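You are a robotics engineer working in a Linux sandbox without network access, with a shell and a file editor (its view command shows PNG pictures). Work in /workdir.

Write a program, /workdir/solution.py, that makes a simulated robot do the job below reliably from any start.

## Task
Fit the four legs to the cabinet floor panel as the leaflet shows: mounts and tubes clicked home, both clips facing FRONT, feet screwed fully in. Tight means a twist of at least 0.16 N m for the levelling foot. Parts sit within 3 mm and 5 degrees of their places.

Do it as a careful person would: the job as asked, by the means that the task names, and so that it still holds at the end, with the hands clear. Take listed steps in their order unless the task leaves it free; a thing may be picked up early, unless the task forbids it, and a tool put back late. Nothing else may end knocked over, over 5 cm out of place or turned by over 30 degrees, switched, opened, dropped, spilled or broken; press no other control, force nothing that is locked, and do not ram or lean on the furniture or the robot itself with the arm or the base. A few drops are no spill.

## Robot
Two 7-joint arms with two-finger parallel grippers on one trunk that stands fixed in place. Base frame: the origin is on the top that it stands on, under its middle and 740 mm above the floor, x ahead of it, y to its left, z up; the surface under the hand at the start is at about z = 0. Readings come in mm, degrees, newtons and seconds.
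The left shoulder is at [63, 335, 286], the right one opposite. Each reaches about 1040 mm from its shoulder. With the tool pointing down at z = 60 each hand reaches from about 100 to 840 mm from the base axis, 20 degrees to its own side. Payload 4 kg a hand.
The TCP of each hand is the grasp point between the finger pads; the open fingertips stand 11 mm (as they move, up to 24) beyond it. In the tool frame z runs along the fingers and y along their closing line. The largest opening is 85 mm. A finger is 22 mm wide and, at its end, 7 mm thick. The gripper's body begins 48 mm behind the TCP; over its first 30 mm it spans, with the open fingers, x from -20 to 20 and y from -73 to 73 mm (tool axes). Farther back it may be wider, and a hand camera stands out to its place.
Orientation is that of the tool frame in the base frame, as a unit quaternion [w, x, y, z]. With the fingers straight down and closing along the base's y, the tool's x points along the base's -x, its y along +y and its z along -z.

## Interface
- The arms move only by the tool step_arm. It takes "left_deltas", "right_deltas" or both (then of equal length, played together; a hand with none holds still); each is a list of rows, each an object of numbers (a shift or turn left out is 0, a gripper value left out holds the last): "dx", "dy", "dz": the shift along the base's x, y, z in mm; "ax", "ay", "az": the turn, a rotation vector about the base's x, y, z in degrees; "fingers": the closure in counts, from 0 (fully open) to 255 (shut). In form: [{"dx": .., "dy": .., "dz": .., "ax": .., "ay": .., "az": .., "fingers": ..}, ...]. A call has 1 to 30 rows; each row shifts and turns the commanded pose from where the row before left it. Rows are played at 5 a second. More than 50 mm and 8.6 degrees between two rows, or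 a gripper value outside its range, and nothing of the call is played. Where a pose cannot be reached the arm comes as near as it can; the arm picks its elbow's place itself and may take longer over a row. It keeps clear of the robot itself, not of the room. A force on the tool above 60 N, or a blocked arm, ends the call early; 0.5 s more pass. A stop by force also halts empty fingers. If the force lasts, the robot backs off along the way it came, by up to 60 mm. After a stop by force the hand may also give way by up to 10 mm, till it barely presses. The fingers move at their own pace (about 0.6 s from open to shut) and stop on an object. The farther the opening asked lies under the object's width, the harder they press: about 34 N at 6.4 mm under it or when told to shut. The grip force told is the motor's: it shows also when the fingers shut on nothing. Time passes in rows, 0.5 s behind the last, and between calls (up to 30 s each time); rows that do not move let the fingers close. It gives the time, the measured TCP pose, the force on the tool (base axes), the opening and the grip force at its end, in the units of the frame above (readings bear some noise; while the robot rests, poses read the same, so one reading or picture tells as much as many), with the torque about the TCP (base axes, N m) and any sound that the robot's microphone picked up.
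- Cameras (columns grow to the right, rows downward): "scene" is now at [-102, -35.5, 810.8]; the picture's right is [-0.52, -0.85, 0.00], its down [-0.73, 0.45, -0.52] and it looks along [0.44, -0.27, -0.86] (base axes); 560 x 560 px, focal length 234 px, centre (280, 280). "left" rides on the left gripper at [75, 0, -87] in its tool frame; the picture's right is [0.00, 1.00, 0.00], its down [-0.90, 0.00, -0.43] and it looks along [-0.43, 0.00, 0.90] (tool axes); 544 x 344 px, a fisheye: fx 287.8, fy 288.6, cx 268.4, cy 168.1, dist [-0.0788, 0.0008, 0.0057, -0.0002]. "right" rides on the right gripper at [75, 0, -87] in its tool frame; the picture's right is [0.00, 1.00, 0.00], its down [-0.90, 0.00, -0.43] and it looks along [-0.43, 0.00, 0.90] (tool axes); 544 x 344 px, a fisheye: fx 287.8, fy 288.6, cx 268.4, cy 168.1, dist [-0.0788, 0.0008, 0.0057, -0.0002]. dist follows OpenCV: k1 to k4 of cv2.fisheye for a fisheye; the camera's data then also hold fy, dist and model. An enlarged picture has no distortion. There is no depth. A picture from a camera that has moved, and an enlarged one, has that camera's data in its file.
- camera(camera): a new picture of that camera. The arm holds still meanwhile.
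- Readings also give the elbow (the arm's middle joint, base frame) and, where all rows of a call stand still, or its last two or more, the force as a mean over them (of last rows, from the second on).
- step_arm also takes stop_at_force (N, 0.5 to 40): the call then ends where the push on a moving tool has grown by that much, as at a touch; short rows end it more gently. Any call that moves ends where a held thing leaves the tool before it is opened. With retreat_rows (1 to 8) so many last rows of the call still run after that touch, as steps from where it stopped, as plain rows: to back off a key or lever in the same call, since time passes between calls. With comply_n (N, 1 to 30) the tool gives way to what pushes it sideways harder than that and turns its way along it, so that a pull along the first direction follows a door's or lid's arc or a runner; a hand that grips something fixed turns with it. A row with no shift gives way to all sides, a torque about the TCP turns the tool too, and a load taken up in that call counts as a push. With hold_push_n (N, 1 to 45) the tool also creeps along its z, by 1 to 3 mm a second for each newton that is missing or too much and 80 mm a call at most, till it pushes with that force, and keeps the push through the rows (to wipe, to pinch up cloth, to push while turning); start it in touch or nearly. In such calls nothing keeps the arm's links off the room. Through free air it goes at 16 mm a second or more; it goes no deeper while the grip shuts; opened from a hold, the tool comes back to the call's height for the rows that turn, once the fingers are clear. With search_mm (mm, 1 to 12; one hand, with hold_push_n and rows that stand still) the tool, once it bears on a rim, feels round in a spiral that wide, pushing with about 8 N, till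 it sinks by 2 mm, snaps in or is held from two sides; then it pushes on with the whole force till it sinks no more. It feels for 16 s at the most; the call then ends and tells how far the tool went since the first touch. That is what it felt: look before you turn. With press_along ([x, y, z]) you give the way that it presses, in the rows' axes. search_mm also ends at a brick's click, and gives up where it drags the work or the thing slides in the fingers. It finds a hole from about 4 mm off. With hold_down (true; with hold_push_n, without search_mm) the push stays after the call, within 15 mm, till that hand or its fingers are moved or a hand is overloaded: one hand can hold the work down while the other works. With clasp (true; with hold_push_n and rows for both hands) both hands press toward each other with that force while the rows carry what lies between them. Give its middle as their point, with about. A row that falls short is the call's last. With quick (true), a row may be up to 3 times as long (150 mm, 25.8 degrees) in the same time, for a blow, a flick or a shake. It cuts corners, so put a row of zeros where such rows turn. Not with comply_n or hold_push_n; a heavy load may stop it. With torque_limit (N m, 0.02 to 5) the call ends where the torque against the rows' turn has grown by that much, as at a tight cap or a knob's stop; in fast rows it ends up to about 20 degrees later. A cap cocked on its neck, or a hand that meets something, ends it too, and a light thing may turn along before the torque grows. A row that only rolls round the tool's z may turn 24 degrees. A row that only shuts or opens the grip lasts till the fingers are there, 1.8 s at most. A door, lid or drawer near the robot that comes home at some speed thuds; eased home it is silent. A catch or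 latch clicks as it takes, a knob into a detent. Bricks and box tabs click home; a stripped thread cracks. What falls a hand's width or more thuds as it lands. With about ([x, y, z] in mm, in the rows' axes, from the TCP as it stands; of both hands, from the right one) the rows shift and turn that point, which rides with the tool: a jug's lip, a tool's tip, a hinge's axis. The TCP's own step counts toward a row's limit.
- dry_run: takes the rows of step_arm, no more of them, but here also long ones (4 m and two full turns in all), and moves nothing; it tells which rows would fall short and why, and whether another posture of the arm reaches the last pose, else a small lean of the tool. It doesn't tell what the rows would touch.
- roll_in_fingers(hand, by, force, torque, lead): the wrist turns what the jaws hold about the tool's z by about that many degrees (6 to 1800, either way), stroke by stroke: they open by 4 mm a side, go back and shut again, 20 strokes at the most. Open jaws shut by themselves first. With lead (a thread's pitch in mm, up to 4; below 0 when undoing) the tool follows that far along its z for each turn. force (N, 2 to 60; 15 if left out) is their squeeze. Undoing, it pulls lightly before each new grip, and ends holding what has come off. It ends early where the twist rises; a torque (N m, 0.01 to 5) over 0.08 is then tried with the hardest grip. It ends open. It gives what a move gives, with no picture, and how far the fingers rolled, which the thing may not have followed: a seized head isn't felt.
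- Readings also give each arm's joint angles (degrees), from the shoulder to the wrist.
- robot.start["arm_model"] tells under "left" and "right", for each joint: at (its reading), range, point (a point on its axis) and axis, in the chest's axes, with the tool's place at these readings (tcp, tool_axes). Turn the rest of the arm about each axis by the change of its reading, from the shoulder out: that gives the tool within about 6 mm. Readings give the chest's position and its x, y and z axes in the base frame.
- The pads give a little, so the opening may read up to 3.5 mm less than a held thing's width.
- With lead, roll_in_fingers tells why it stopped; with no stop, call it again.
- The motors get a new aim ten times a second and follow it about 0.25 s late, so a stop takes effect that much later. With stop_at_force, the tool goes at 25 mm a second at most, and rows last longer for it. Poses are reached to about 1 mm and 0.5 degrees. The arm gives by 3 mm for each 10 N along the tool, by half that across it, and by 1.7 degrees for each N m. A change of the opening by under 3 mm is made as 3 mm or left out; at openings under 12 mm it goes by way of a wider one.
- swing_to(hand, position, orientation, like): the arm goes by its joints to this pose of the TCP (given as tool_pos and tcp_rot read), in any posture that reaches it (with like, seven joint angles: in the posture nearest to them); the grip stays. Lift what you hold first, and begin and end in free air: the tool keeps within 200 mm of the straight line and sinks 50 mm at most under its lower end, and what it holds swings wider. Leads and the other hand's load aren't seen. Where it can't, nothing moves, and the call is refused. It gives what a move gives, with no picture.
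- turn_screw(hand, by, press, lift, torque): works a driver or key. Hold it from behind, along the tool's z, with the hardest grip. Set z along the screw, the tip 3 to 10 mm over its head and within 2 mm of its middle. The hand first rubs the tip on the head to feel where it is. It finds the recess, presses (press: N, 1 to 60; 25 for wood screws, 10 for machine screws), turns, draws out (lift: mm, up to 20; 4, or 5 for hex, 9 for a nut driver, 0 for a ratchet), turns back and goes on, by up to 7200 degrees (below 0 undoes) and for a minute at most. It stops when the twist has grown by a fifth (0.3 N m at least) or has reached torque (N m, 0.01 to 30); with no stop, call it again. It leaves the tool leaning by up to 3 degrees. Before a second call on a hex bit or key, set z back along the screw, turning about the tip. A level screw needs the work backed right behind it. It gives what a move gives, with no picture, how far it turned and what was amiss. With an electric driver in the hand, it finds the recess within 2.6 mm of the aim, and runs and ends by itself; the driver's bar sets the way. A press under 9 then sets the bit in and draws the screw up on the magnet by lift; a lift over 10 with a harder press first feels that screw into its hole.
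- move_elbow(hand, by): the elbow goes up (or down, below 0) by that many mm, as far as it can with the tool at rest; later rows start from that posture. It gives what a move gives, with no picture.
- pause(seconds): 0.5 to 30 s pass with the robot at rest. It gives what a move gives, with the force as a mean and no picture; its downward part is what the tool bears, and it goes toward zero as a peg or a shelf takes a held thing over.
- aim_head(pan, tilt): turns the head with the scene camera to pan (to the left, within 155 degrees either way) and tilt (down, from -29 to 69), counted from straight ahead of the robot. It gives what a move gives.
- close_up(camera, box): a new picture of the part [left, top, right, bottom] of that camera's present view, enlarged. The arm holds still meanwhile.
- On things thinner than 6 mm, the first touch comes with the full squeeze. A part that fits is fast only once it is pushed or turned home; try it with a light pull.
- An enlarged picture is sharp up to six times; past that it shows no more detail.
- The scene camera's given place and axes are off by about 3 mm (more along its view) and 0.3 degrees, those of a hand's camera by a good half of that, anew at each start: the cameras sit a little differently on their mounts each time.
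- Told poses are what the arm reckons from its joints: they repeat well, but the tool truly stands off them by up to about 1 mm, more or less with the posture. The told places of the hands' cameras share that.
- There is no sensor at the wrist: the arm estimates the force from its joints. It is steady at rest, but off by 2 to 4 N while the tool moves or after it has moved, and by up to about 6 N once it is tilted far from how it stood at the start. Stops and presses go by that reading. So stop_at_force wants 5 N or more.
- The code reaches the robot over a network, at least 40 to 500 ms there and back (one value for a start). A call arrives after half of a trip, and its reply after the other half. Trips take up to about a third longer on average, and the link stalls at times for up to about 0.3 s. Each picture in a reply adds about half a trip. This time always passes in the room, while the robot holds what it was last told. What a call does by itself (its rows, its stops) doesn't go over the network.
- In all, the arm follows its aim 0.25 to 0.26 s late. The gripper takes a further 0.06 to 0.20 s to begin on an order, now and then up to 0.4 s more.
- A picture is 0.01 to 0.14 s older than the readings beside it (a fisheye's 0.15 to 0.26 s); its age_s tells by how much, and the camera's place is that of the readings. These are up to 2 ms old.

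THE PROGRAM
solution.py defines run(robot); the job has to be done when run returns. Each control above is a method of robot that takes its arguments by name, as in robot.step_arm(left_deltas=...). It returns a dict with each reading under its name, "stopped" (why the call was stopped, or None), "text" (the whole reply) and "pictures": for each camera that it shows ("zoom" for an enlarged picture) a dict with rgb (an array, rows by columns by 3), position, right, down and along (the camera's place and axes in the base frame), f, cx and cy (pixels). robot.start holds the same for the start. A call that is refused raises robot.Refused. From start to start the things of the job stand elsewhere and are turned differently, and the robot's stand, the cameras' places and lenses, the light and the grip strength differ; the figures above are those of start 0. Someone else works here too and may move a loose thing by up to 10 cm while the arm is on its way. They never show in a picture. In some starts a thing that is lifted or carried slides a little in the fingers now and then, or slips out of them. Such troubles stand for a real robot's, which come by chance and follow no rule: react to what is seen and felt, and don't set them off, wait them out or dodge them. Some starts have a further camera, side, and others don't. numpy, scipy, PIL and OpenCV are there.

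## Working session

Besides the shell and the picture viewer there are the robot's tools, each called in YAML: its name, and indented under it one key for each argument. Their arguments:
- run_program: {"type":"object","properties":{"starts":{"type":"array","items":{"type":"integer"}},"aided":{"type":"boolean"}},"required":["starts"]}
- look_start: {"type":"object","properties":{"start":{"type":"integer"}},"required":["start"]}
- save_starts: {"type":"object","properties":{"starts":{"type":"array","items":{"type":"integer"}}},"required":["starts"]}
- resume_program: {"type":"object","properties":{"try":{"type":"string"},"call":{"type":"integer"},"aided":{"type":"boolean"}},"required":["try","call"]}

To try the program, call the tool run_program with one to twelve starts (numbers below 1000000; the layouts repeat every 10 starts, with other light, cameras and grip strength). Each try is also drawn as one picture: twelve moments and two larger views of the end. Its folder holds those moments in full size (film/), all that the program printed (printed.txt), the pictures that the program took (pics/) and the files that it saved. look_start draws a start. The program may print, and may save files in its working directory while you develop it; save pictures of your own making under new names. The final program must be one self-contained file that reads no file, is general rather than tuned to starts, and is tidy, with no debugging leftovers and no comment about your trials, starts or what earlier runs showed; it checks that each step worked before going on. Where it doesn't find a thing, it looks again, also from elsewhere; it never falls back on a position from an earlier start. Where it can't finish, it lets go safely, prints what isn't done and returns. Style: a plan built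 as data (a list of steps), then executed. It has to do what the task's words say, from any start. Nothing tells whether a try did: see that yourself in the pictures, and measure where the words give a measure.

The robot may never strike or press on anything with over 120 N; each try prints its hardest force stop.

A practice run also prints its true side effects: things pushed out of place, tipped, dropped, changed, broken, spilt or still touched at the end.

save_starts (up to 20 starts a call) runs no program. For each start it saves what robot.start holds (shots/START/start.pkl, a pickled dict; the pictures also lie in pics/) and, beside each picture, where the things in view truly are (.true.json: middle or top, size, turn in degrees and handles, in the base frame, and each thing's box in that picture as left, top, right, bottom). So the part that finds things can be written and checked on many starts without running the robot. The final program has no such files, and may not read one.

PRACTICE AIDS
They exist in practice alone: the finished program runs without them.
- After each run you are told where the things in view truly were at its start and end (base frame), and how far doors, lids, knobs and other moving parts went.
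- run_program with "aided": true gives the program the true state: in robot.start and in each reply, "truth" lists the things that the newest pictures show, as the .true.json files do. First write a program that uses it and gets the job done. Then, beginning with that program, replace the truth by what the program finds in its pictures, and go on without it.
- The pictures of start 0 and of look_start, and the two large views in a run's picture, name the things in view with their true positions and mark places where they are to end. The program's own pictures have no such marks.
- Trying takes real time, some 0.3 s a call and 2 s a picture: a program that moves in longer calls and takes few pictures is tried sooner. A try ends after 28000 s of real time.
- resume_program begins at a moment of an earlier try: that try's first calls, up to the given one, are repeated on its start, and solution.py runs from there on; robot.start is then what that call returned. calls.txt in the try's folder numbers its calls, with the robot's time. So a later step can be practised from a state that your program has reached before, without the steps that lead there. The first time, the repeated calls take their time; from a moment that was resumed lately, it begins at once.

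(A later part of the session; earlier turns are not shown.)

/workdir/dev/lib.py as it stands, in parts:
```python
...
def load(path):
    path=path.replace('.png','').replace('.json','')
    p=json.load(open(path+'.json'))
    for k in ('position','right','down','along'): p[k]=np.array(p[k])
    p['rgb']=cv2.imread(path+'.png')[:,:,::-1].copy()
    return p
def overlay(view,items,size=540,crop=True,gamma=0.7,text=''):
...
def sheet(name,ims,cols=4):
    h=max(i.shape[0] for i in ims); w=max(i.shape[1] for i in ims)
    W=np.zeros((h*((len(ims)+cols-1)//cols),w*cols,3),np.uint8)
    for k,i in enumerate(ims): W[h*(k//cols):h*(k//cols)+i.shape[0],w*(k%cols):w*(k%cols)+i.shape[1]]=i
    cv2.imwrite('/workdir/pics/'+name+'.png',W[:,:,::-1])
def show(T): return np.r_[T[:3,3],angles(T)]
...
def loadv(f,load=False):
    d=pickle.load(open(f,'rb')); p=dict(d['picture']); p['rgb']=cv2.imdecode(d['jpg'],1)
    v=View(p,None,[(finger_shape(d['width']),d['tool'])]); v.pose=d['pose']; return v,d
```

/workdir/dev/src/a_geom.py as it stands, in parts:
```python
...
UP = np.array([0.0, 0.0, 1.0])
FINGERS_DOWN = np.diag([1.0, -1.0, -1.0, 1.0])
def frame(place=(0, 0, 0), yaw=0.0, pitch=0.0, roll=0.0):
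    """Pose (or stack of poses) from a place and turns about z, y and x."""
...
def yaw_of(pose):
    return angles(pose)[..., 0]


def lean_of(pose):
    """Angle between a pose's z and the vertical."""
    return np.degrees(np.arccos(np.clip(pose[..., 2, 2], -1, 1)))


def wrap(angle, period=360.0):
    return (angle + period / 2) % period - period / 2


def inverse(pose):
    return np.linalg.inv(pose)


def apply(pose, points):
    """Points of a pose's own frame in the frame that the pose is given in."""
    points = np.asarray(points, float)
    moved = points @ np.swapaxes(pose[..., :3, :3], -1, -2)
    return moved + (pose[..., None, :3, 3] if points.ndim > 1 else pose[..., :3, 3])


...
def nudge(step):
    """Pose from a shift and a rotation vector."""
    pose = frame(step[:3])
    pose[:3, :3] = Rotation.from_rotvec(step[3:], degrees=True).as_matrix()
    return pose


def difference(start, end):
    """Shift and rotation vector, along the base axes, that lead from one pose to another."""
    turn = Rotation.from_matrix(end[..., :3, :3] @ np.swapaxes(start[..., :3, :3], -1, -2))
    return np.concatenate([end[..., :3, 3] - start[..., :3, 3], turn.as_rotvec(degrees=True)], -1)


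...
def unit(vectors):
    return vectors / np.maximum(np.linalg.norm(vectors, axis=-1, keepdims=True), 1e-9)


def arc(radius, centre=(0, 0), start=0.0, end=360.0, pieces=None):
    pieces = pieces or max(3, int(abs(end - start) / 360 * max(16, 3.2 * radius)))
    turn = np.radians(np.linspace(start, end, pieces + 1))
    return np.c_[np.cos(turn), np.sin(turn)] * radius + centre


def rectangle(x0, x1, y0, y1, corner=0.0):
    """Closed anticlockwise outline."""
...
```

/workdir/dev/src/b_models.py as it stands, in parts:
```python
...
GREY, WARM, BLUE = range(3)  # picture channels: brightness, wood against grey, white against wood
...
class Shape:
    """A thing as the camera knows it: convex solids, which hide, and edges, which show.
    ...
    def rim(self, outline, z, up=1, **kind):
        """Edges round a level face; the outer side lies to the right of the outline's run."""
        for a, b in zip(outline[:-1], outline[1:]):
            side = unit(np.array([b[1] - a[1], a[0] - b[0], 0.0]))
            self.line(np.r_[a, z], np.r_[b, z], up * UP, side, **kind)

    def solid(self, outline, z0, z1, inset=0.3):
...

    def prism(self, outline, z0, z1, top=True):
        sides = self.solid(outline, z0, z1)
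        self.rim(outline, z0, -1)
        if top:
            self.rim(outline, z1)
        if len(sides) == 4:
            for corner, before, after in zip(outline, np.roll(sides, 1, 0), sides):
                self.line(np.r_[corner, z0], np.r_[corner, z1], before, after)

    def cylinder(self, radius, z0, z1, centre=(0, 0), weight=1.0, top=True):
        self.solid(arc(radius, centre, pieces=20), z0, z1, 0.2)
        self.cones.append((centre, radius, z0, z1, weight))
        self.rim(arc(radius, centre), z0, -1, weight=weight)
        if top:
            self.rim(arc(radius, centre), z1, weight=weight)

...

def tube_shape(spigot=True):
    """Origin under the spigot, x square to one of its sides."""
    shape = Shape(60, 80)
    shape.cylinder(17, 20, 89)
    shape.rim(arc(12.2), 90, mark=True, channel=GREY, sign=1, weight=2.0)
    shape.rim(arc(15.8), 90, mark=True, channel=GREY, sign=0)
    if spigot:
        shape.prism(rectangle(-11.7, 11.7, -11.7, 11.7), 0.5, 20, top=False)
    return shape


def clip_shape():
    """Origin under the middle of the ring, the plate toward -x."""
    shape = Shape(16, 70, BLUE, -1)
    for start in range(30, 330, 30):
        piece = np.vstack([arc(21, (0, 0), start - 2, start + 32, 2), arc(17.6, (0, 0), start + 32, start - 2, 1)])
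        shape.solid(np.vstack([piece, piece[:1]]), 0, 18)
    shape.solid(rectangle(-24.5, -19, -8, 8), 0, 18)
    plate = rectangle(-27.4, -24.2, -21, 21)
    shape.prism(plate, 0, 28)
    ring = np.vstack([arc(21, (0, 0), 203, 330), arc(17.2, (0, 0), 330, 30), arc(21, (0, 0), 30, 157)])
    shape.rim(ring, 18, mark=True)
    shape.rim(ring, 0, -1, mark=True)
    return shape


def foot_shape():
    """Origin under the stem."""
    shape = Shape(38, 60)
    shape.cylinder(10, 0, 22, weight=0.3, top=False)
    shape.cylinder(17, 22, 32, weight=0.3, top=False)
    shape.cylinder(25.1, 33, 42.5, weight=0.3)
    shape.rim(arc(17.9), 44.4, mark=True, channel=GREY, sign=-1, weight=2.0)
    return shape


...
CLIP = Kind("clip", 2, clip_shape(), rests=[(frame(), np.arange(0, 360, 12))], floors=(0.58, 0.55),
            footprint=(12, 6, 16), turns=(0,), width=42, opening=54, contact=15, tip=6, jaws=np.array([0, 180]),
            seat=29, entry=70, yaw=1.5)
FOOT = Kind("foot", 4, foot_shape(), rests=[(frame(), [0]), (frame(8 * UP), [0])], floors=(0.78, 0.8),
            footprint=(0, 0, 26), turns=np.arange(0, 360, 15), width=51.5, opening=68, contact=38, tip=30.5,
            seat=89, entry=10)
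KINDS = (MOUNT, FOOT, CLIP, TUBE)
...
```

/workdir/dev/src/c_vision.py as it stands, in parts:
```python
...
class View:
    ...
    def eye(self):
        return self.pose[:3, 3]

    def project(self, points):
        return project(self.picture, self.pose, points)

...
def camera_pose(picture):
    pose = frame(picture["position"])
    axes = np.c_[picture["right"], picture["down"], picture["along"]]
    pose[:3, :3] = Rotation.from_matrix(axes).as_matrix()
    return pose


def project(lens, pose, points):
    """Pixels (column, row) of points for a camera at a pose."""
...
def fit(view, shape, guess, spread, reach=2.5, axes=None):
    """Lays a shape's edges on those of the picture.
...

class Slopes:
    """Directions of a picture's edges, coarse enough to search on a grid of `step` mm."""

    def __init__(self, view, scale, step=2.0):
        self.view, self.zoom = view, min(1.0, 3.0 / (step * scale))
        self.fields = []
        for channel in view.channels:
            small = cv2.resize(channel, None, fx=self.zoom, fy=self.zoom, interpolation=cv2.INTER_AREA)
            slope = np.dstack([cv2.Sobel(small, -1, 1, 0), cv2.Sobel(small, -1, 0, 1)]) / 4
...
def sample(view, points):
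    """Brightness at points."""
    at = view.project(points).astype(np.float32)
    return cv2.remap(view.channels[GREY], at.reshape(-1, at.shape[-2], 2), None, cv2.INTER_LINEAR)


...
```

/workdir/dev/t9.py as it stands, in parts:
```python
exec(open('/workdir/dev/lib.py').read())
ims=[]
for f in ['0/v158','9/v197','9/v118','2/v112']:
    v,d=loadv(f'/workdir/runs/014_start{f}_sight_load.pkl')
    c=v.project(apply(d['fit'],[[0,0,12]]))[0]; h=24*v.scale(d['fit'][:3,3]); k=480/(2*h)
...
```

View /workdir/pics/m1.png

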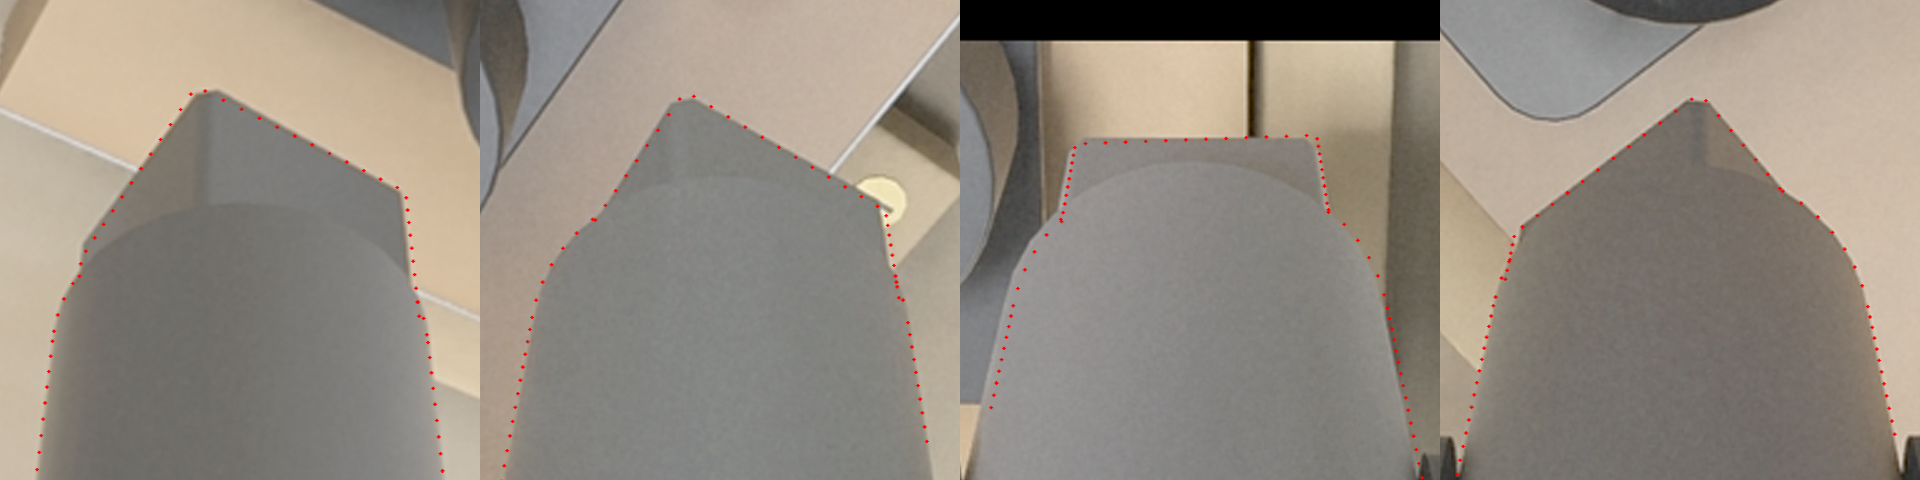

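```bash
cd /workdir/dev; python3 - <<'E'
p='src/b_models.py'; s=open(p).read()
a=s.index('def tube_shape'); b=s.index('def clip_shape')
s=s[:a]+'''def tube_shape(spigot=True, body=1.0):
    """Origin under the spigot, x square to one of its sides; `body` weighs the outline."""
    shape = Shape(60, 80)
    shape.cylinder(16.9, 20, 88.8, weight=body)
    shape.rim(arc(11), 88.8, mark=True, channel=GREY, sign=1)
    shape.rim(arc(12.2), 90, mark=True, channel=GREY, sign=0)
    shape.rim(arc(15.8), 90, mark=True, channel=GREY, sign=0)
    if spigot:
        outline = rectangle(-11.9, 11.9, -11.9, 11.9, 1.5)
        shape.solid(outline, 0, 20)
        for start, end in zip(outline[5:-1:6], outline[6::6]):
            shape.line(np.r_[start, 0], np.r_[end, 0], -UP, np.r_[unit(start + end), 0], weight=4.0)
        for corner in rectangle(-10.4, 10.4, -10.4, 10.4)[:4]:
            shape.cones.append((corner, 1.5, 0, 20, 2.0))
    return shape


'''+s[b:]
open(p,'w').write(s)
p='src/c_vision.py'; s=open(p).read()
s=s.replace('''class Slopes:''','''def refit(view, shape, guesses, spread, axes):
    """The best fit from the guesses and from starts to all sides of the best, while that helps."""
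    best = max((fit(view, shape, guess, spread, axes=axes) for guess in guesses), key=lambda item: item[1])
    steps = [way * size for size in np.diag(spread) if size.max() > 1 for way in (-1.2, 1.2)]
    for _ in range(4):
        starts = [best[0]] + [axes @ nudge(step) @ inverse(axes) @ best[0] for step in steps]
        other = max((fit(view, shape, start, spread, axes=axes) for start in starts), key=lambda item: item[1])
        gain, best = other[1] - best[1], max(best, other, key=lambda item: item[1])
        if gain < 0.02:
            break
    return fit(view, shape, best[0], spread, 1.2, axes)


class Slopes:''')
open(p,'w').write(s)
E
cat > t10.py <<'E'
exec(open('/workdir/dev/lib.py').read())
import re
KK={k.name:k for k in KINDS}; short={'mount':'ount','tube':'tube','clip':'clip','foot':'foot'}
want=sys.argv[1]; errs=[]
for run in sys.argv[2:]:
  for d in sorted(glob.glob(f'/workdir/runs/{run}')):
    fs=sorted(glob.glob(d+'/v*_sight_load.pkl')); last=''; k=0; out=[]
    for line in open(d+'/log.txt'):
        if '  #' in line: last=line
        if 'sight_load' in line and 'score' in line:
            f=fs[k]; k+=1
            if 'TROUBLE' in line or line.split()[2]!=want: continue
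            K=KK[want]; v,dd=loadv(f); T=dd['tool']; g=dd['fit']
            m=[tuple(map(int,x)) for x in re.findall(short[want]+r'\((-?\d+),(-?\d+),(-?\d+)\)(-?\d+)/(\d+)',last)]
            if not m: continue
            m=max(m,key=lambda x:x[2]); axes=T.copy(); axes[:3,3]=apply(g,K.contact*UP)
            t=time.time(); p,sc,n=refit(v,K.shape,[g],[2,2,2,0.7,3,6 if K is not FOOT else .01],axes); t=time.time()-t
            per={'mount':180,'tube':90,'clip':360,'foot':360}[want]; off=90 if want=='clip' else 0
            e0,e1=[wrap(yaw_of(q)-m[3]-off,per) for q in (g,p)]
            c=apply(FINGERS_DOWN@inverse(T)@p,K.contact*UP)
            out.append('%s %.1f>%.1f s%.2f l%.1f/%d c%s'%(f[-18:-15],e0,e1,sc,lean_of(p),m[4],str(c.round(1)).replace(' ',',').replace(',,',',')))
            errs.append(e1)
    print(d[-1],' | '.join(out))
print('t',t,np.median(abs(np.array(errs))))
E
for k in tube mount clip; do python3 t10.py $k '014_start*'; done
```

```text
0 115 1.6>1.0 s0.78 l0.6/0 c[,0.1,1.2,-6.5] | 117 0.8>0.2 s0.91 l0.2/0 c[-0.3,-1.3,-6.2] | 136 -0.2>-0.4 s0.78 l0.7/0 c[,0.3,-0.2,-5.7] | 138 -0.3>-0.3 s0.93 l0.1/0 c[,0.4,-0.1,-5.7] | 156 1.9>-1.0 s0.77 l0.8/0 c[,0.5,0.2,-9.8] | 158 2.5>-0.3 s0.95 l2.3/2 c[,1.4,,0.6,-10.8] | 164 2.1>0.1 s0.94 l0.3/0 c[,1.5,,0.2,-10.5] | 173 1.2>-0.5 s0.91 l0.5/0 c[,1.8,,0.3,-10.4] | 182 0.7>-0.6 s0.94 l0.5/0 c[,1.5,,0.2,-10.6] | 198 0.9>0.2 s0.71 l0.5/0 c[,-0.3,,1.6,-10.5] | 200 0.6>0.4 s0.89 l0.7/0 c[,0.1,1.1,-9.8]
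2 110 -0.9>-0.1 s0.71 l0.9/0 c[,0.8,-0.4,-5.4] | 112 -0.3>0.0 s0.88 l0.3/0 c[,0.9,-0.5,-5.9] | 129 -0.9>-0.7 s0.71 l0.8/0 c[,0.1,-0.6,-7.2] | 131 -0.2>0.1 s0.91 l0.5/0 c[,0.4,-0.4,-6.6] | 147 0.1>0.5 s0.75 l0.7/0 c[,0.3,-0.7,-8.7] | 149 -0.2>1.9 s0.82 l0.4/0 c[,0.7,-0.4,-8.8] | 167 37.1>34.9 s0.80 l0.3/0 c[,0.4,-0.8,-10.6] | 169 36.8>36.8 s0.72 l0.3/1 c[,0.6,-0.4,-10.5] | 178 37.3>36.7 s0.74 l0.2/0 c[,0.5,-0.4,-10.7] | 186 37.5>36.9 s0.73 l0.2/1 c[,0.8,-0.7,-10.7] | 193 37.1>37.0 s0.74 l0.5/0 c[,0.5,-0.7,-10.3] | 202 36.9>36.8 s0.74 l0.3/0 c[,1.,,-0.7,-10.5]
9 116 0.4>-0.5 s0.83 l0.9/0 c[,1.1,-0.1,-5.6] | 118 2.9>1.1 s0.73 l0.4/1 c[,2.1,1.9,-5.7] | 127 1.2>0.1 s0.78 l1.0/0 c[,2.3,1.9,-5.7] | 145 1.3>1.2 s0.85 l1.0/0 c[,0.8,-0.3,-5.6] | 147 0.1>-0.1 s0.91 l0.3/1 c[,0.6,-0.,-5.9] | 165 -1.2>2.2 s0.74 l0.6/0 c[,-0.5,-1.5,-11.4] | 167 -0.6>0.3 s0.81 l0.8/0 c[,-2.9,-1.1,-11.8] | 186 -7.4>-3.7 s0.66 l0.6/0 c[,0.8,-1.8,-7.,] | 188 -4.5>-0.4 s0.89 l0.3/1 c[,0.4,-1.6,-6.8] | 197 -2.3>-0.2 s0.89 l0.4/1 c[,0.5,-1.7,-7.,] | 205 -1.3>-0.9 s0.89 l0.4/1 c[,0.5,-1.9,-7.2]
t 0.14147114753723145 0.48008256444748554
0 026 0.3>0.3 s0.95 l0.3/0 c[,-0.7,-1.7,-10.7] | 028 -0.2>-0.3 s0.92 l0.6/0 c[,0.5,,0.9,-10.6] | 044 -0.6>-0.6 s0.97 l0.1/0 c[,0.3,-1.6,-11.6] | 046 -0.1>-0.1 s0.92 l0.6/1 c[,1.5,,0.8,-11.1] | 064 -0.6>-0.7 s0.92 l0.1/0 c[,0.8,-1.3,-14.4] | 066 -0.2>-0.3 s0.92 l0.4/0 c[,1.5,,1.5,-14.3] | 072 -0.2>-0.3 s0.93 l0.6/1 c[,1.7,,1.1,-14.2] | 090 -0.7>-0.8 s0.92 l0.0/0 c[,-0.5,-1.6,-13.4] | 092 0.2>0.2 s0.90 l0.3/0 c[,0.7,,0.9,-13.3] | 098 0.0>-0.1 s0.91 l0.8/1 c[,0.4,,1.,-13.4]
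2 023 0.0>0.2 s0.91 l0.6/0 c[,0.2,-0.1,-11.8] | 025 -0.1>-0.3 s0.90 l1.2/0 c[,-0.5,-0.6,-12.,] | 044 0.1>0.3 s0.93 l0.8/0 c[,-0.7,-0.5,-11.4] | 046 0.2>-0.2 s0.93 l1.2/1 c[,-1.1,-0.3,-11.5] | 064 0.0>-0.1 s0.94 l0.3/0 c[,-0.3,-0.6,-13.8] | 066 0.0>-0.1 s0.95 l0.3/0 c[,-0.8,-0.,-13.9] | 087 0.2>-0.0 s0.93 l0.6/0 c[,-0.6,-0.5,-15.3] | 089 0.5>0.4 s0.92 l0.6/0 c[,0.2,-0.5,-15.1]
9 034 0.2>0.2 s0.93 l0.0/0 c[,0.2,,1.4,-14.1] | 036 0.8>0.3 s0.97 l0.8/1 c[,-0.1,-0.9,-14.1] | 052 -0.1>0.0 s0.88 l0.5/0 c[,-0.5,,1.,-15.5] | 054 0.0>0.2 s0.98 l0.2/1 c[,0.1,-1.4,-14.5] | 070 -0.0>-0.3 s0.87 l0.6/0 c[,0.9,,1.5,-15.3] | 072 0.3>0.3 s0.89 l0.6/1 c[,-0.1,-0.4,-15.4] | 090 -0.1>-0.1 s0.78 l1.0/0 c[,-0.2,,1.6,-15.5] | 092 0.1>0.3 s0.86 l0.5/1 c[,-0.6,-1.1,-15.4] | 098 -0.1>0.2 s0.86 l0.9/1 c[,-0.,,-1.,-15.5]
t 0.16094517707824707 0.2511129284715139
0 218 -0.0>7.4 s0.71 l0.5/0 c[,-0.4,,0.6,-16.7] | 220 -0.4>0.3 s0.62 l3.1/3 c[,0.1,,0.8,-15.8]
2 
9 220 0.9>0.8 s0.68 l0.3/0 c[,0.1,-0.1,-17.2] | 222 -0.1>-0.2 s0.60 l0.5/0 c[,-0.,,-0.1,-17.9] | 236 -0.4>-0.6 s0.53 l1.1/0 c[,-1.,,-0.5,-16.7] | 238 4.7>-1.0 s0.68 l0.8/1 c[,-1.,,-0.1,-16.8]
t 0.24424338340759277 0.7065264651074017
```

```bash
cd /workdir/dev; cat > t11.py <<'E'
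exec(open('/workdir/dev/lib.py').read())
ims=[]
for a,b in (('0/v026','0/v028'),('0/v115','0/v117'),('9/v116','9/v118')):
    ch=[]
    for f in (a,b):
        v,d=loadv(f'/workdir/runs/014_start{f}_sight_load.pkl')
        X,Y=np.meshgrid(np.arange(-60,60,.2),np.arange(50,-70,-.2))
        at=v.project(apply(d['tool'],np.c_[Y.ravel(),X.ravel(),0*X.ravel()+10])).astype(np.float32).reshape(600,600,2)
        g=cv2.remap(v.picture['rgb'],at,None,cv2.INTER_LINEAR).mean(2); ch.append((255*(g/255)**0.5).astype(np.uint8))
    ims.append(np.dstack([ch[0],ch[1],ch[1]]))
sheet('m1',ims,3)
E
python3 t11.py; sed -n '/back left mount home/,/back right mount/p' ../runs/014_start0/log.txt | cut -c1-200 | tail -19
```

```text
  49.5 sight [267.3  24.5  18.5  24.5  -0.    0. ] d [ 4.8  0.5 -0.5  0.  -0.  -0.1] score 0.97 n 240
  51.0   #22 step r 2  [267.8  25.   99.3 115.1   0.1  -0.1] F [ 2.1 -0.6  1.1] T [0.0, 0.41, 0.22] w 62.5  ount(266,24,28)25/0
  54.1   #23 step r 12 {'stop_at_force': 12} [267.4  24.9  47.9 114.5   0.1   0.1] F [-0.1  1.3  0.7] T [-0.51, 0.21, -0.02] w 62.0  ount(266,24,28)25/0
  56.0   #24 step r 1  [267.7  24.8  48.1 114.4  -0.1   0.2] F [0.2 0.1 1.1] T [-0.39, 0.24, 0.08] w 41.6  ount(268,25,28)24/0
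  58.1   #25 step r 7  [267.1  24.9  88.3 114.5  -0.2   0.3] F [0.7 0.7 0.1] T [-0.17, 0.25, 0.1] w 41.6  ount(267,24,68)24/0
  58.1 sight_load mount contact [ -0.7  -1.6 -10.7  90.2   0.    0.3] score 0.94 n 162
  58.1 INSERT 
  62.9   #27 step r 18  [ 368.4 -233.4   84.4   -0.1    0.     0.2] F [-1.2 -0.1  2.8] T [-0.23, -0.05, 0.23] w 41.6  ount(368,-233,65)-90/0
  62.9 sight_load mount contact [  0.4   0.8 -10.6  90.1   0.6  -0. ] score 0.92 n 167
  62.9 sight [ 406.6 -234.2   19.    -0.1    0.     0. ] d [3.9 0.9 0.  0.  0.  0.1] score 1.00 n 32
  65.9   #30 step r 7  [ 406.3 -234.7   64.2   -0.1    0.3   -0.1] F [0.3 0.2 1.6] T [-0.19, 0.25, 0.2] w 41.6  ount(406,-235,44)-90/1
  67.2   #31 step r 2  [ 406.3 -234.9   63.7   -0.1    0.7   -0. ] F [ 1.  -0.6  1.2] T [-0.17, 0.4, 0.23] w 41.6  ount(406,-235,44)-90/1
  70.0   #32 step r 10 {'stop_at_force': 8} [ 406.3 -234.8   51.5   -0.1    0.7   -0. ] F [1.  0.3 2.5] T [-0.38, 0.19, 0.15] w 41.6  ount(406,-235,31)-90/1
  71.5   #33 step r 4 {'stop_at_force': 8} [ 406.1 -234.9   49.5   -0.1    0.3   -0. ] F [-0.6 -0.1  3.8] T [-0.19, 0.18, 0.15] w 41.6 stopped in row 4 (right hand): the force on the tool changed by a
  73.8   #34 step r 8 {'hold_push_n': 40, 'press_along': [0, 0, -1]} [ 406.1 -235.2   46.4   -0.1    0.2   -0. ] F [-7.6 -1.4 40.7] T [-0.35, 0.5, 0.18] w 41.6  heard: snap ount(405,-235,28)-90/0
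  75.2   #35 step r 3 {'hold_push_n': 2, 'press_along': [0, 0, -1]} [ 406.1 -235.2   46.5   -0.1    0.2   -0. ] F [0.8 1.2 0.9] T [-0.29, 0.24, 0.19] w 41.6  ount(405,-235,28)-90/0
  76.6   #36 step r 1  [ 406.3 -235.1   47.4   -0.1    0.2   -0. ] F [0.7 0.  1.8] T [-0.14, 0.38, 0.09] w 62.5  ount(405,-235,28)-90/0
  78.5   #37 step r 6  [ 406.7 -234.9  108.1   -0.1    0.1   -0. ] F [ 0.9 -0.6  1.1] T [-0.03, 0.38, 0.08] w 62.5  ount(405,-235,28)-90/0
  78.5 ===== click the back right mount home call 37
```

View /workdir/pics/m1.png

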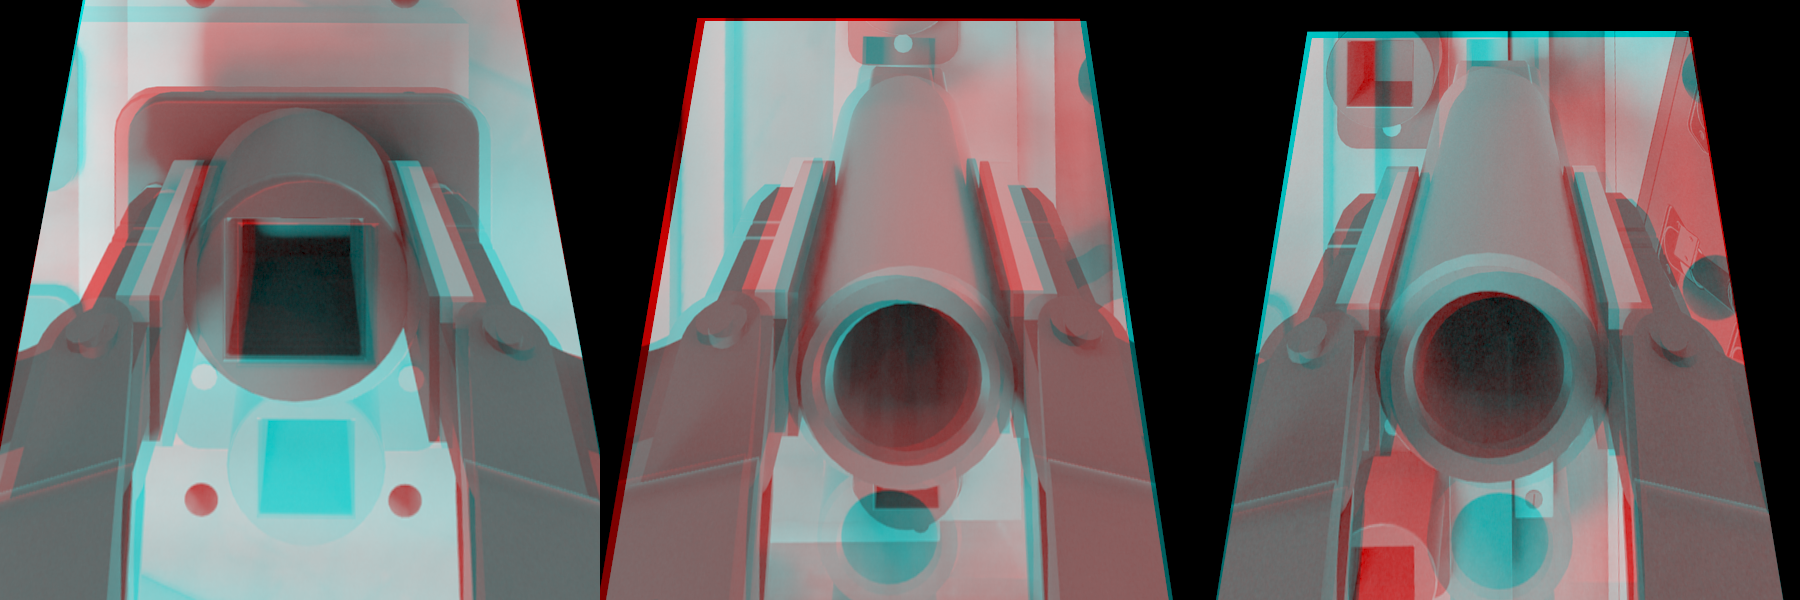

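```bash
cd /workdir/dev; cat > t12.py <<'E'
exec(open('/workdir/dev/lib.py').read())
for f in sorted(glob.glob('/workdir/runs/014_start0/v*_sight_load.pkl'))[:8]+sorted(glob.glob('/workdir/runs/014_start2/v*_sight_load.pkl'))[:3]:
    v,d=loadv(f); r=inverse(d['tool'])@v.told
    print(f[-19:-15],show(r),{k:np.round(x,2) for k,x in d['picture'].items() if k in('f','cx','cy','age_s')},show(d['tool']@FINGERS_DOWN))
print(d['picture'].keys())
E
python3 t12.py; cat ../runs/014_start0/pics/026_zoom.json; echo; grep -n '^2[5-8]' ../runs/014_start0/calls.txt | cut -c1-200
```

```text
v026 [ 75.43   1.69 -87.51  90.09   0.13 -25.49] {'f': np.float64(623.9), 'cx': np.float64(283.5), 'cy': np.float64(141.1), 'age_s': np.float64(0.21)} [267.1   24.9   88.3  114.49  -0.23   0.28]
v028 [ 76.5   -0.8  -87.7   90.03   0.02 -25.41] {'f': np.float64(627.8), 'cx': np.float64(270.0), 'cy': np.float64(139.8), 'age_s': np.float64(0.22)} [ 368.4  -233.4    84.4    -0.11    0.      0.23]
v044 [ 75.36   1.56 -87.34  89.94   0.02 -25.46] {'f': np.float64(630.2), 'cx': np.float64(282.1), 'cy': np.float64(144.8), 'age_s': np.float64(0.23)} [301.9  -47.5   88.9  114.34   0.03   0.25]
v046 [ 76.52  -0.66 -87.86  89.99  -0.05 -25.39] {'f': np.float64(629.9), 'cx': np.float64(270.0), 'cy': np.float64(145.3), 'age_s': np.float64(0.21)} [ 365.9  -423.5    85.5    -0.23    0.11   -0.23]
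v064 [ 75.42   1.25 -87.49  90.04   0.11 -25.51] {'f': np.float64(622.1), 'cx': np.float64(281.8), 'cy': np.float64(185.0), 'age_s': np.float64(0.22)} [196.   -90.9   91.1  114.6   21.98  -0.13]
v066 [ 76.14  -1.44 -88.    89.92  -0.06 -25.46] {'f': np.float64(622.5), 'cx': np.float64(270.1), 'cy': np.float64(185.2), 'age_s': np.float64(0.22)} [ 247.3  -232.7    87.5    -0.15   22.26   -0.15]
v072 [ 76.23  -0.94 -88.21  89.98  -0.09 -25.38] {'f': np.float64(620.4), 'cx': np.float64(274.4), 'cy': np.float64(189.5), 'age_s': np.float64(0.21)} [ 250.7  -233.4    87.8    -0.15   22.73   -0.15]
v090 [ 75.08   1.49 -87.56  90.01   0.1  -25.49] {'f': np.float64(620.4), 'cx': np.float64(278.9), 'cy': np.float64(179.6), 'age_s': np.float64(0.23)} [162.9  -17.7   90.4  114.35  22.04  -0.08]
v023 [ 75.18   0.31 -86.9   90.04  -0.03 -25.56] {'f': np.float64(623.6), 'cx': np.float64(276.1), 'cy': np.float64(131.9), 'age_s': np.float64(0.18)} [375.5  174.3   89.3  -92.43  -0.     0.  ]
v025 [ 74.55   0.31 -86.81  90.07  -0.01 -25.53] {'f': np.float64(628.4), 'cx': np.float64(274.6), 'cy': np.float64(132.6), 'age_s': np.float64(0.19)} [425.9   14.9   85.7   -0.34  -0.23   0.23]
v044 [ 74.96   0.52 -87.01  89.99   0.06 -25.5 ] {'f': np.float64(622.1), 'cx': np.float64(276.1), 'cy': np.float64(129.1), 'age_s': np.float64(0.21)} [378.1  253.1   88.3  -91.78   0.     0.16]
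dict_keys(['position', 'right', 'down', 'along', 'f', 'cx', 'cy', 'age_s'])

25:25 58.1 s step_arm
26:26 58.3 s close_up
27:27 62.9 s step_arm
28:28 63.2 s close_upcat: ../runs/014_start0/pics/026_zoom.json: No such file or directory
```

```bash
cd /workdir/dev; cat > t12.py <<'E'
exec(open('/workdir/dev/lib.py').read())
for s in (0,2,9):
    A=[];B=[];C=[]
    for f in sorted(glob.glob(f'/workdir/runs/014_start{s}/v*.pkl')):
        d=pickle.load(open(f,'rb')); T=d['tool']; told=camera_pose(d['picture'])
        A.append(np.c_[T[:3,:3],np.eye(3)]); B.append(told[:3,3]-T[:3,3])
        Mn=np.eye(4); Mn[:3,:3]=Rotation.from_matrix(np.array([[0,1,0],[-.9026,0,-.4305],[-.4305,0,.9026]]).T).as_matrix()
        C.append(difference(T@Mn,told)[3:])
    A=np.vstack(A);B=np.concatenate(B);C=np.concatenate(C)
    for Y in (B,C):
        x=np.linalg.lstsq(np.vstack([A,1e-3*np.eye(6)]),np.r_[Y,1e-3*np.array([75,0,-87,0,0,0])*(Y is B)],rcond=None)[0]; print(s,'tool-fixed',x[:3],'base-fixed',x[3:],'rms',(A@x-Y).reshape(-1,3).std(0))
E
python3 t12.py
```

```text
0 tool-fixed [ 75.07  -0.01 -87.56] base-fixed [1.33 0.91 0.07] rms [0.2  0.23 0.18]
0 tool-fixed [-0.02  0.02 -0.08] base-fixed [ 0.04 -0.08 -0.09] rms [0.04 0.05 0.05]
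2 tool-fixed [ 75.12  -0.03 -87.4 ] base-fixed [-0.53 -0.18 -0.5 ] rms [0.13 0.2  0.18]
2 tool-fixed [-0.01  0.   -0.05] base-fixed [ 0.05  0.   -0.06] rms [0.03 0.04 0.05]
9 tool-fixed [ 75.09  -0.03 -87.09] base-fixed [-1.73 -0.26  0.44] rms [0.19 0.16 0.2 ]
9 tool-fixed [ 0.    0.   -0.03] base-fixed [0.03 0.09 0.03] rms [0.04 0.05 0.04]
```

```bash
cd /workdir/dev; python3 - <<'E'
p='src/b_models.py'; s=open(p).read()
a=s.index('def clip_shape'); b=s.index('def foot_shape')
s=s[:a]+'''def clip_shape():
    """Origin under the middle of the ring, the plate toward -x."""
    shape = Shape(16, 70, BLUE, -1)
    for start in range(30, 330, 30):
        piece = np.vstack([arc(21, (0, 0), max(start - 2, 30), min(start + 32, 330), 2),
                           arc(17.6, (0, 0), min(start + 32, 330), max(start - 2, 30), 1)])
        shape.solid(np.vstack([piece, piece[:1]]), 0, 18)
    shape.solid(rectangle(-24.5, -19, -8, 8), 0, 18)
    shape.prism(rectangle(-27.4, -24.2, -21, 21), 0, 28, weight=2.0)
    ring = np.vstack([arc(21, (0, 0), 203, 330), arc(17.2, (0, 0), 330, 30), arc(21, (0, 0), 30, 157)])
    shape.rim(ring, 18, mark=True)
    shape.rim(ring, 0, -1)
    for way in (-1, 1):
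        out = np.array([np.cos(np.radians(30)), way * np.sin(np.radians(30)), 0])
        end = way * np.cross(out, UP)
        shape.line(21 * out, 21 * out + 18 * UP, end, out, weight=2.0)
        shape.line(17.2 * out, 17.2 * out + 18 * UP, end, -out, weight=2.0)
    return shape


'''+s[b:]
s=s.replace('''    def prism(self, outline, z0, z1, top=True):
        sides = self.solid(outline, z0, z1)
        self.rim(outline, z0, -1)
        if top:
            self.rim(outline, z1)
        if len(sides) == 4:
            for corner, before, after in zip(outline, np.roll(sides, 1, 0), sides):
                self.line(np.r_[corner, z0], np.r_[corner, z1], before, after)
''','''    def prism(self, outline, z0, z1, weight=1.0):
        sides = self.solid(outline, z0, z1)
        self.rim(outline, z0, -1, weight=weight)
        self.rim(outline, z1, weight=weight)
        if len(sides) == 4:
            for corner, before, after in zip(outline, np.roll(sides, 1, 0), sides):
                self.line(np.r_[corner, z0], np.r_[corner, z1], before, after, weight=weight)
''')
open(p,'w').write(s)
E
cat > t13.py <<'E'
exec(open('/workdir/dev/lib.py').read())
ims=[]
for f in ['0/v218_sight_load','0/v220_sight_load','9/v236_sight_load','9/v238_sight_load']+[x[23:-4] for s in (0,9) for x in glob.glob(f'/workdir/runs/014_start{s}/v*_sight.pkl') if abs(pickle.load(open(x,'rb'))['fit'][2,3])<1.5 and int(x[-13:-10])<245]:
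    v,d=loadv(f'/workdir/runs/014_start{f}.pkl'); g=d['fit']; axes=frame(apply(g,15*UP))
    p,sc,n=refit(v,CLIP.shape,[g],[2,2,2,1.5,1.5,6],axes)
    ims.append(overlay(v,[(CLIP.shape,p)],470,text='%s %.2f yaw %.1f>%.1f'%(f,sc,yaw_of(g),yaw_of(p))))
sheet('m1',ims,4)
E
python3 t13.py
```

```text
(no output)
```

View /workdir/pics/m1.png

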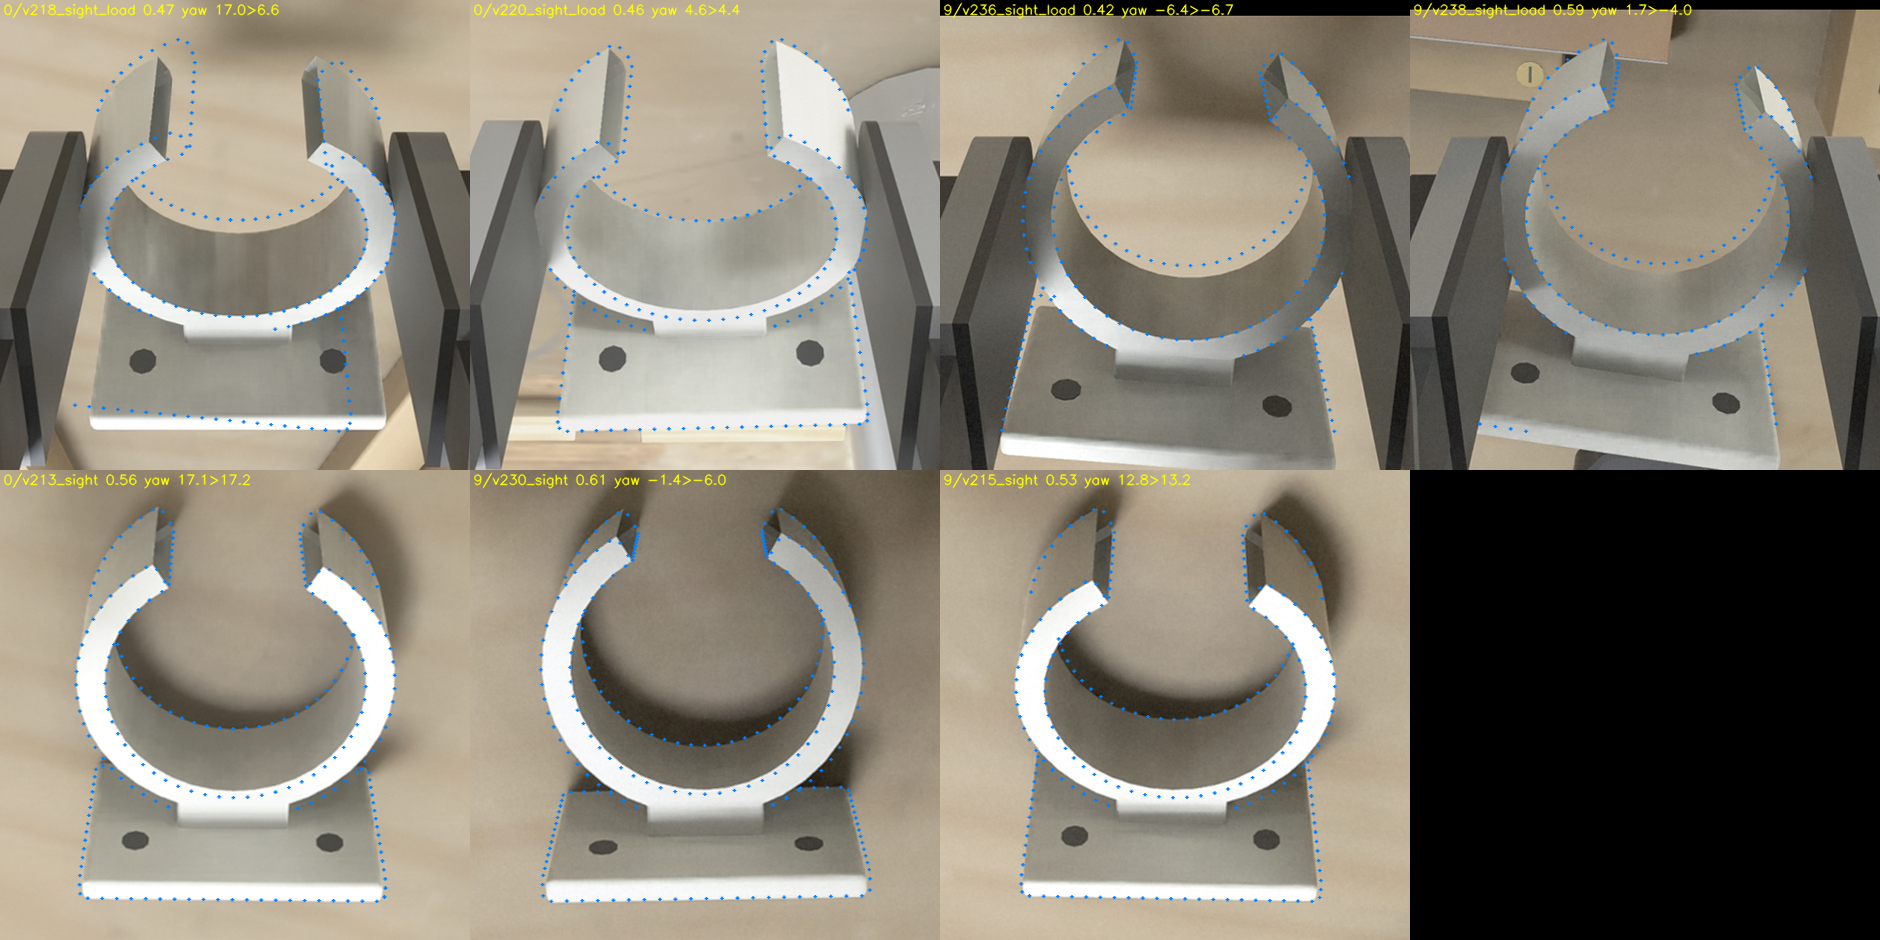

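```bash
cd /workdir/dev; cat > t14.py <<'E'
exec(open('/workdir/dev/lib.py').read())
for f in ['0/v213_sight','9/v230_sight','9/v215_sight']:
    v,d=loadv(f'/workdir/runs/014_start{f}.pkl'); g=d['fit']; axes=frame(apply(g,15*UP))
    p,sc,n=refit(v,CLIP.shape,[g],[2,2,2,.01,.01,6],axes)
    Y,Z=np.meshgrid(np.arange(-19,19,.1),np.arange(10,27,.1))
    im=sample(v,apply(p,np.c_[0*Y.ravel()-24.2,Y.ravel(),Z.ravel()]).reshape(*Y.shape,3))
    m=(im<np.median(im)-0.55).astype(np.uint8); n,lab,st,c=cv2.connectedComponentsWithStats(m)
    print([(round(-19+c[k][0]*.1,1),round(10+c[k][1]*.1,1),st[k][2]/10,st[k][3]/10) for k in range(1,n) if 500<st[k][4]<2500])
E
python3 t14.py
```

```text
[(np.float64(-12.8), np.float64(10.7), np.float64(6.7), np.float64(1.8)), (np.float64(-13.8), np.float64(19.6), np.float64(3.8), np.float64(4.0)), (np.float64(13.8), np.float64(19.5), np.float64(3.7), np.float64(3.9))]
[(np.float64(-13.9), np.float64(19.2), np.float64(3.7), np.float64(4.1)), (np.float64(13.8), np.float64(19.3), np.float64(3.6), np.float64(3.8))]
[(np.float64(-13.7), np.float64(12.5), np.float64(7.1), np.float64(5.2)), (np.float64(17.6), np.float64(18.8), np.float64(3.0), np.float64(4.0)), (np.float64(-10.2), np.float64(22.4), np.float64(3.7), np.float64(4.0))]
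```

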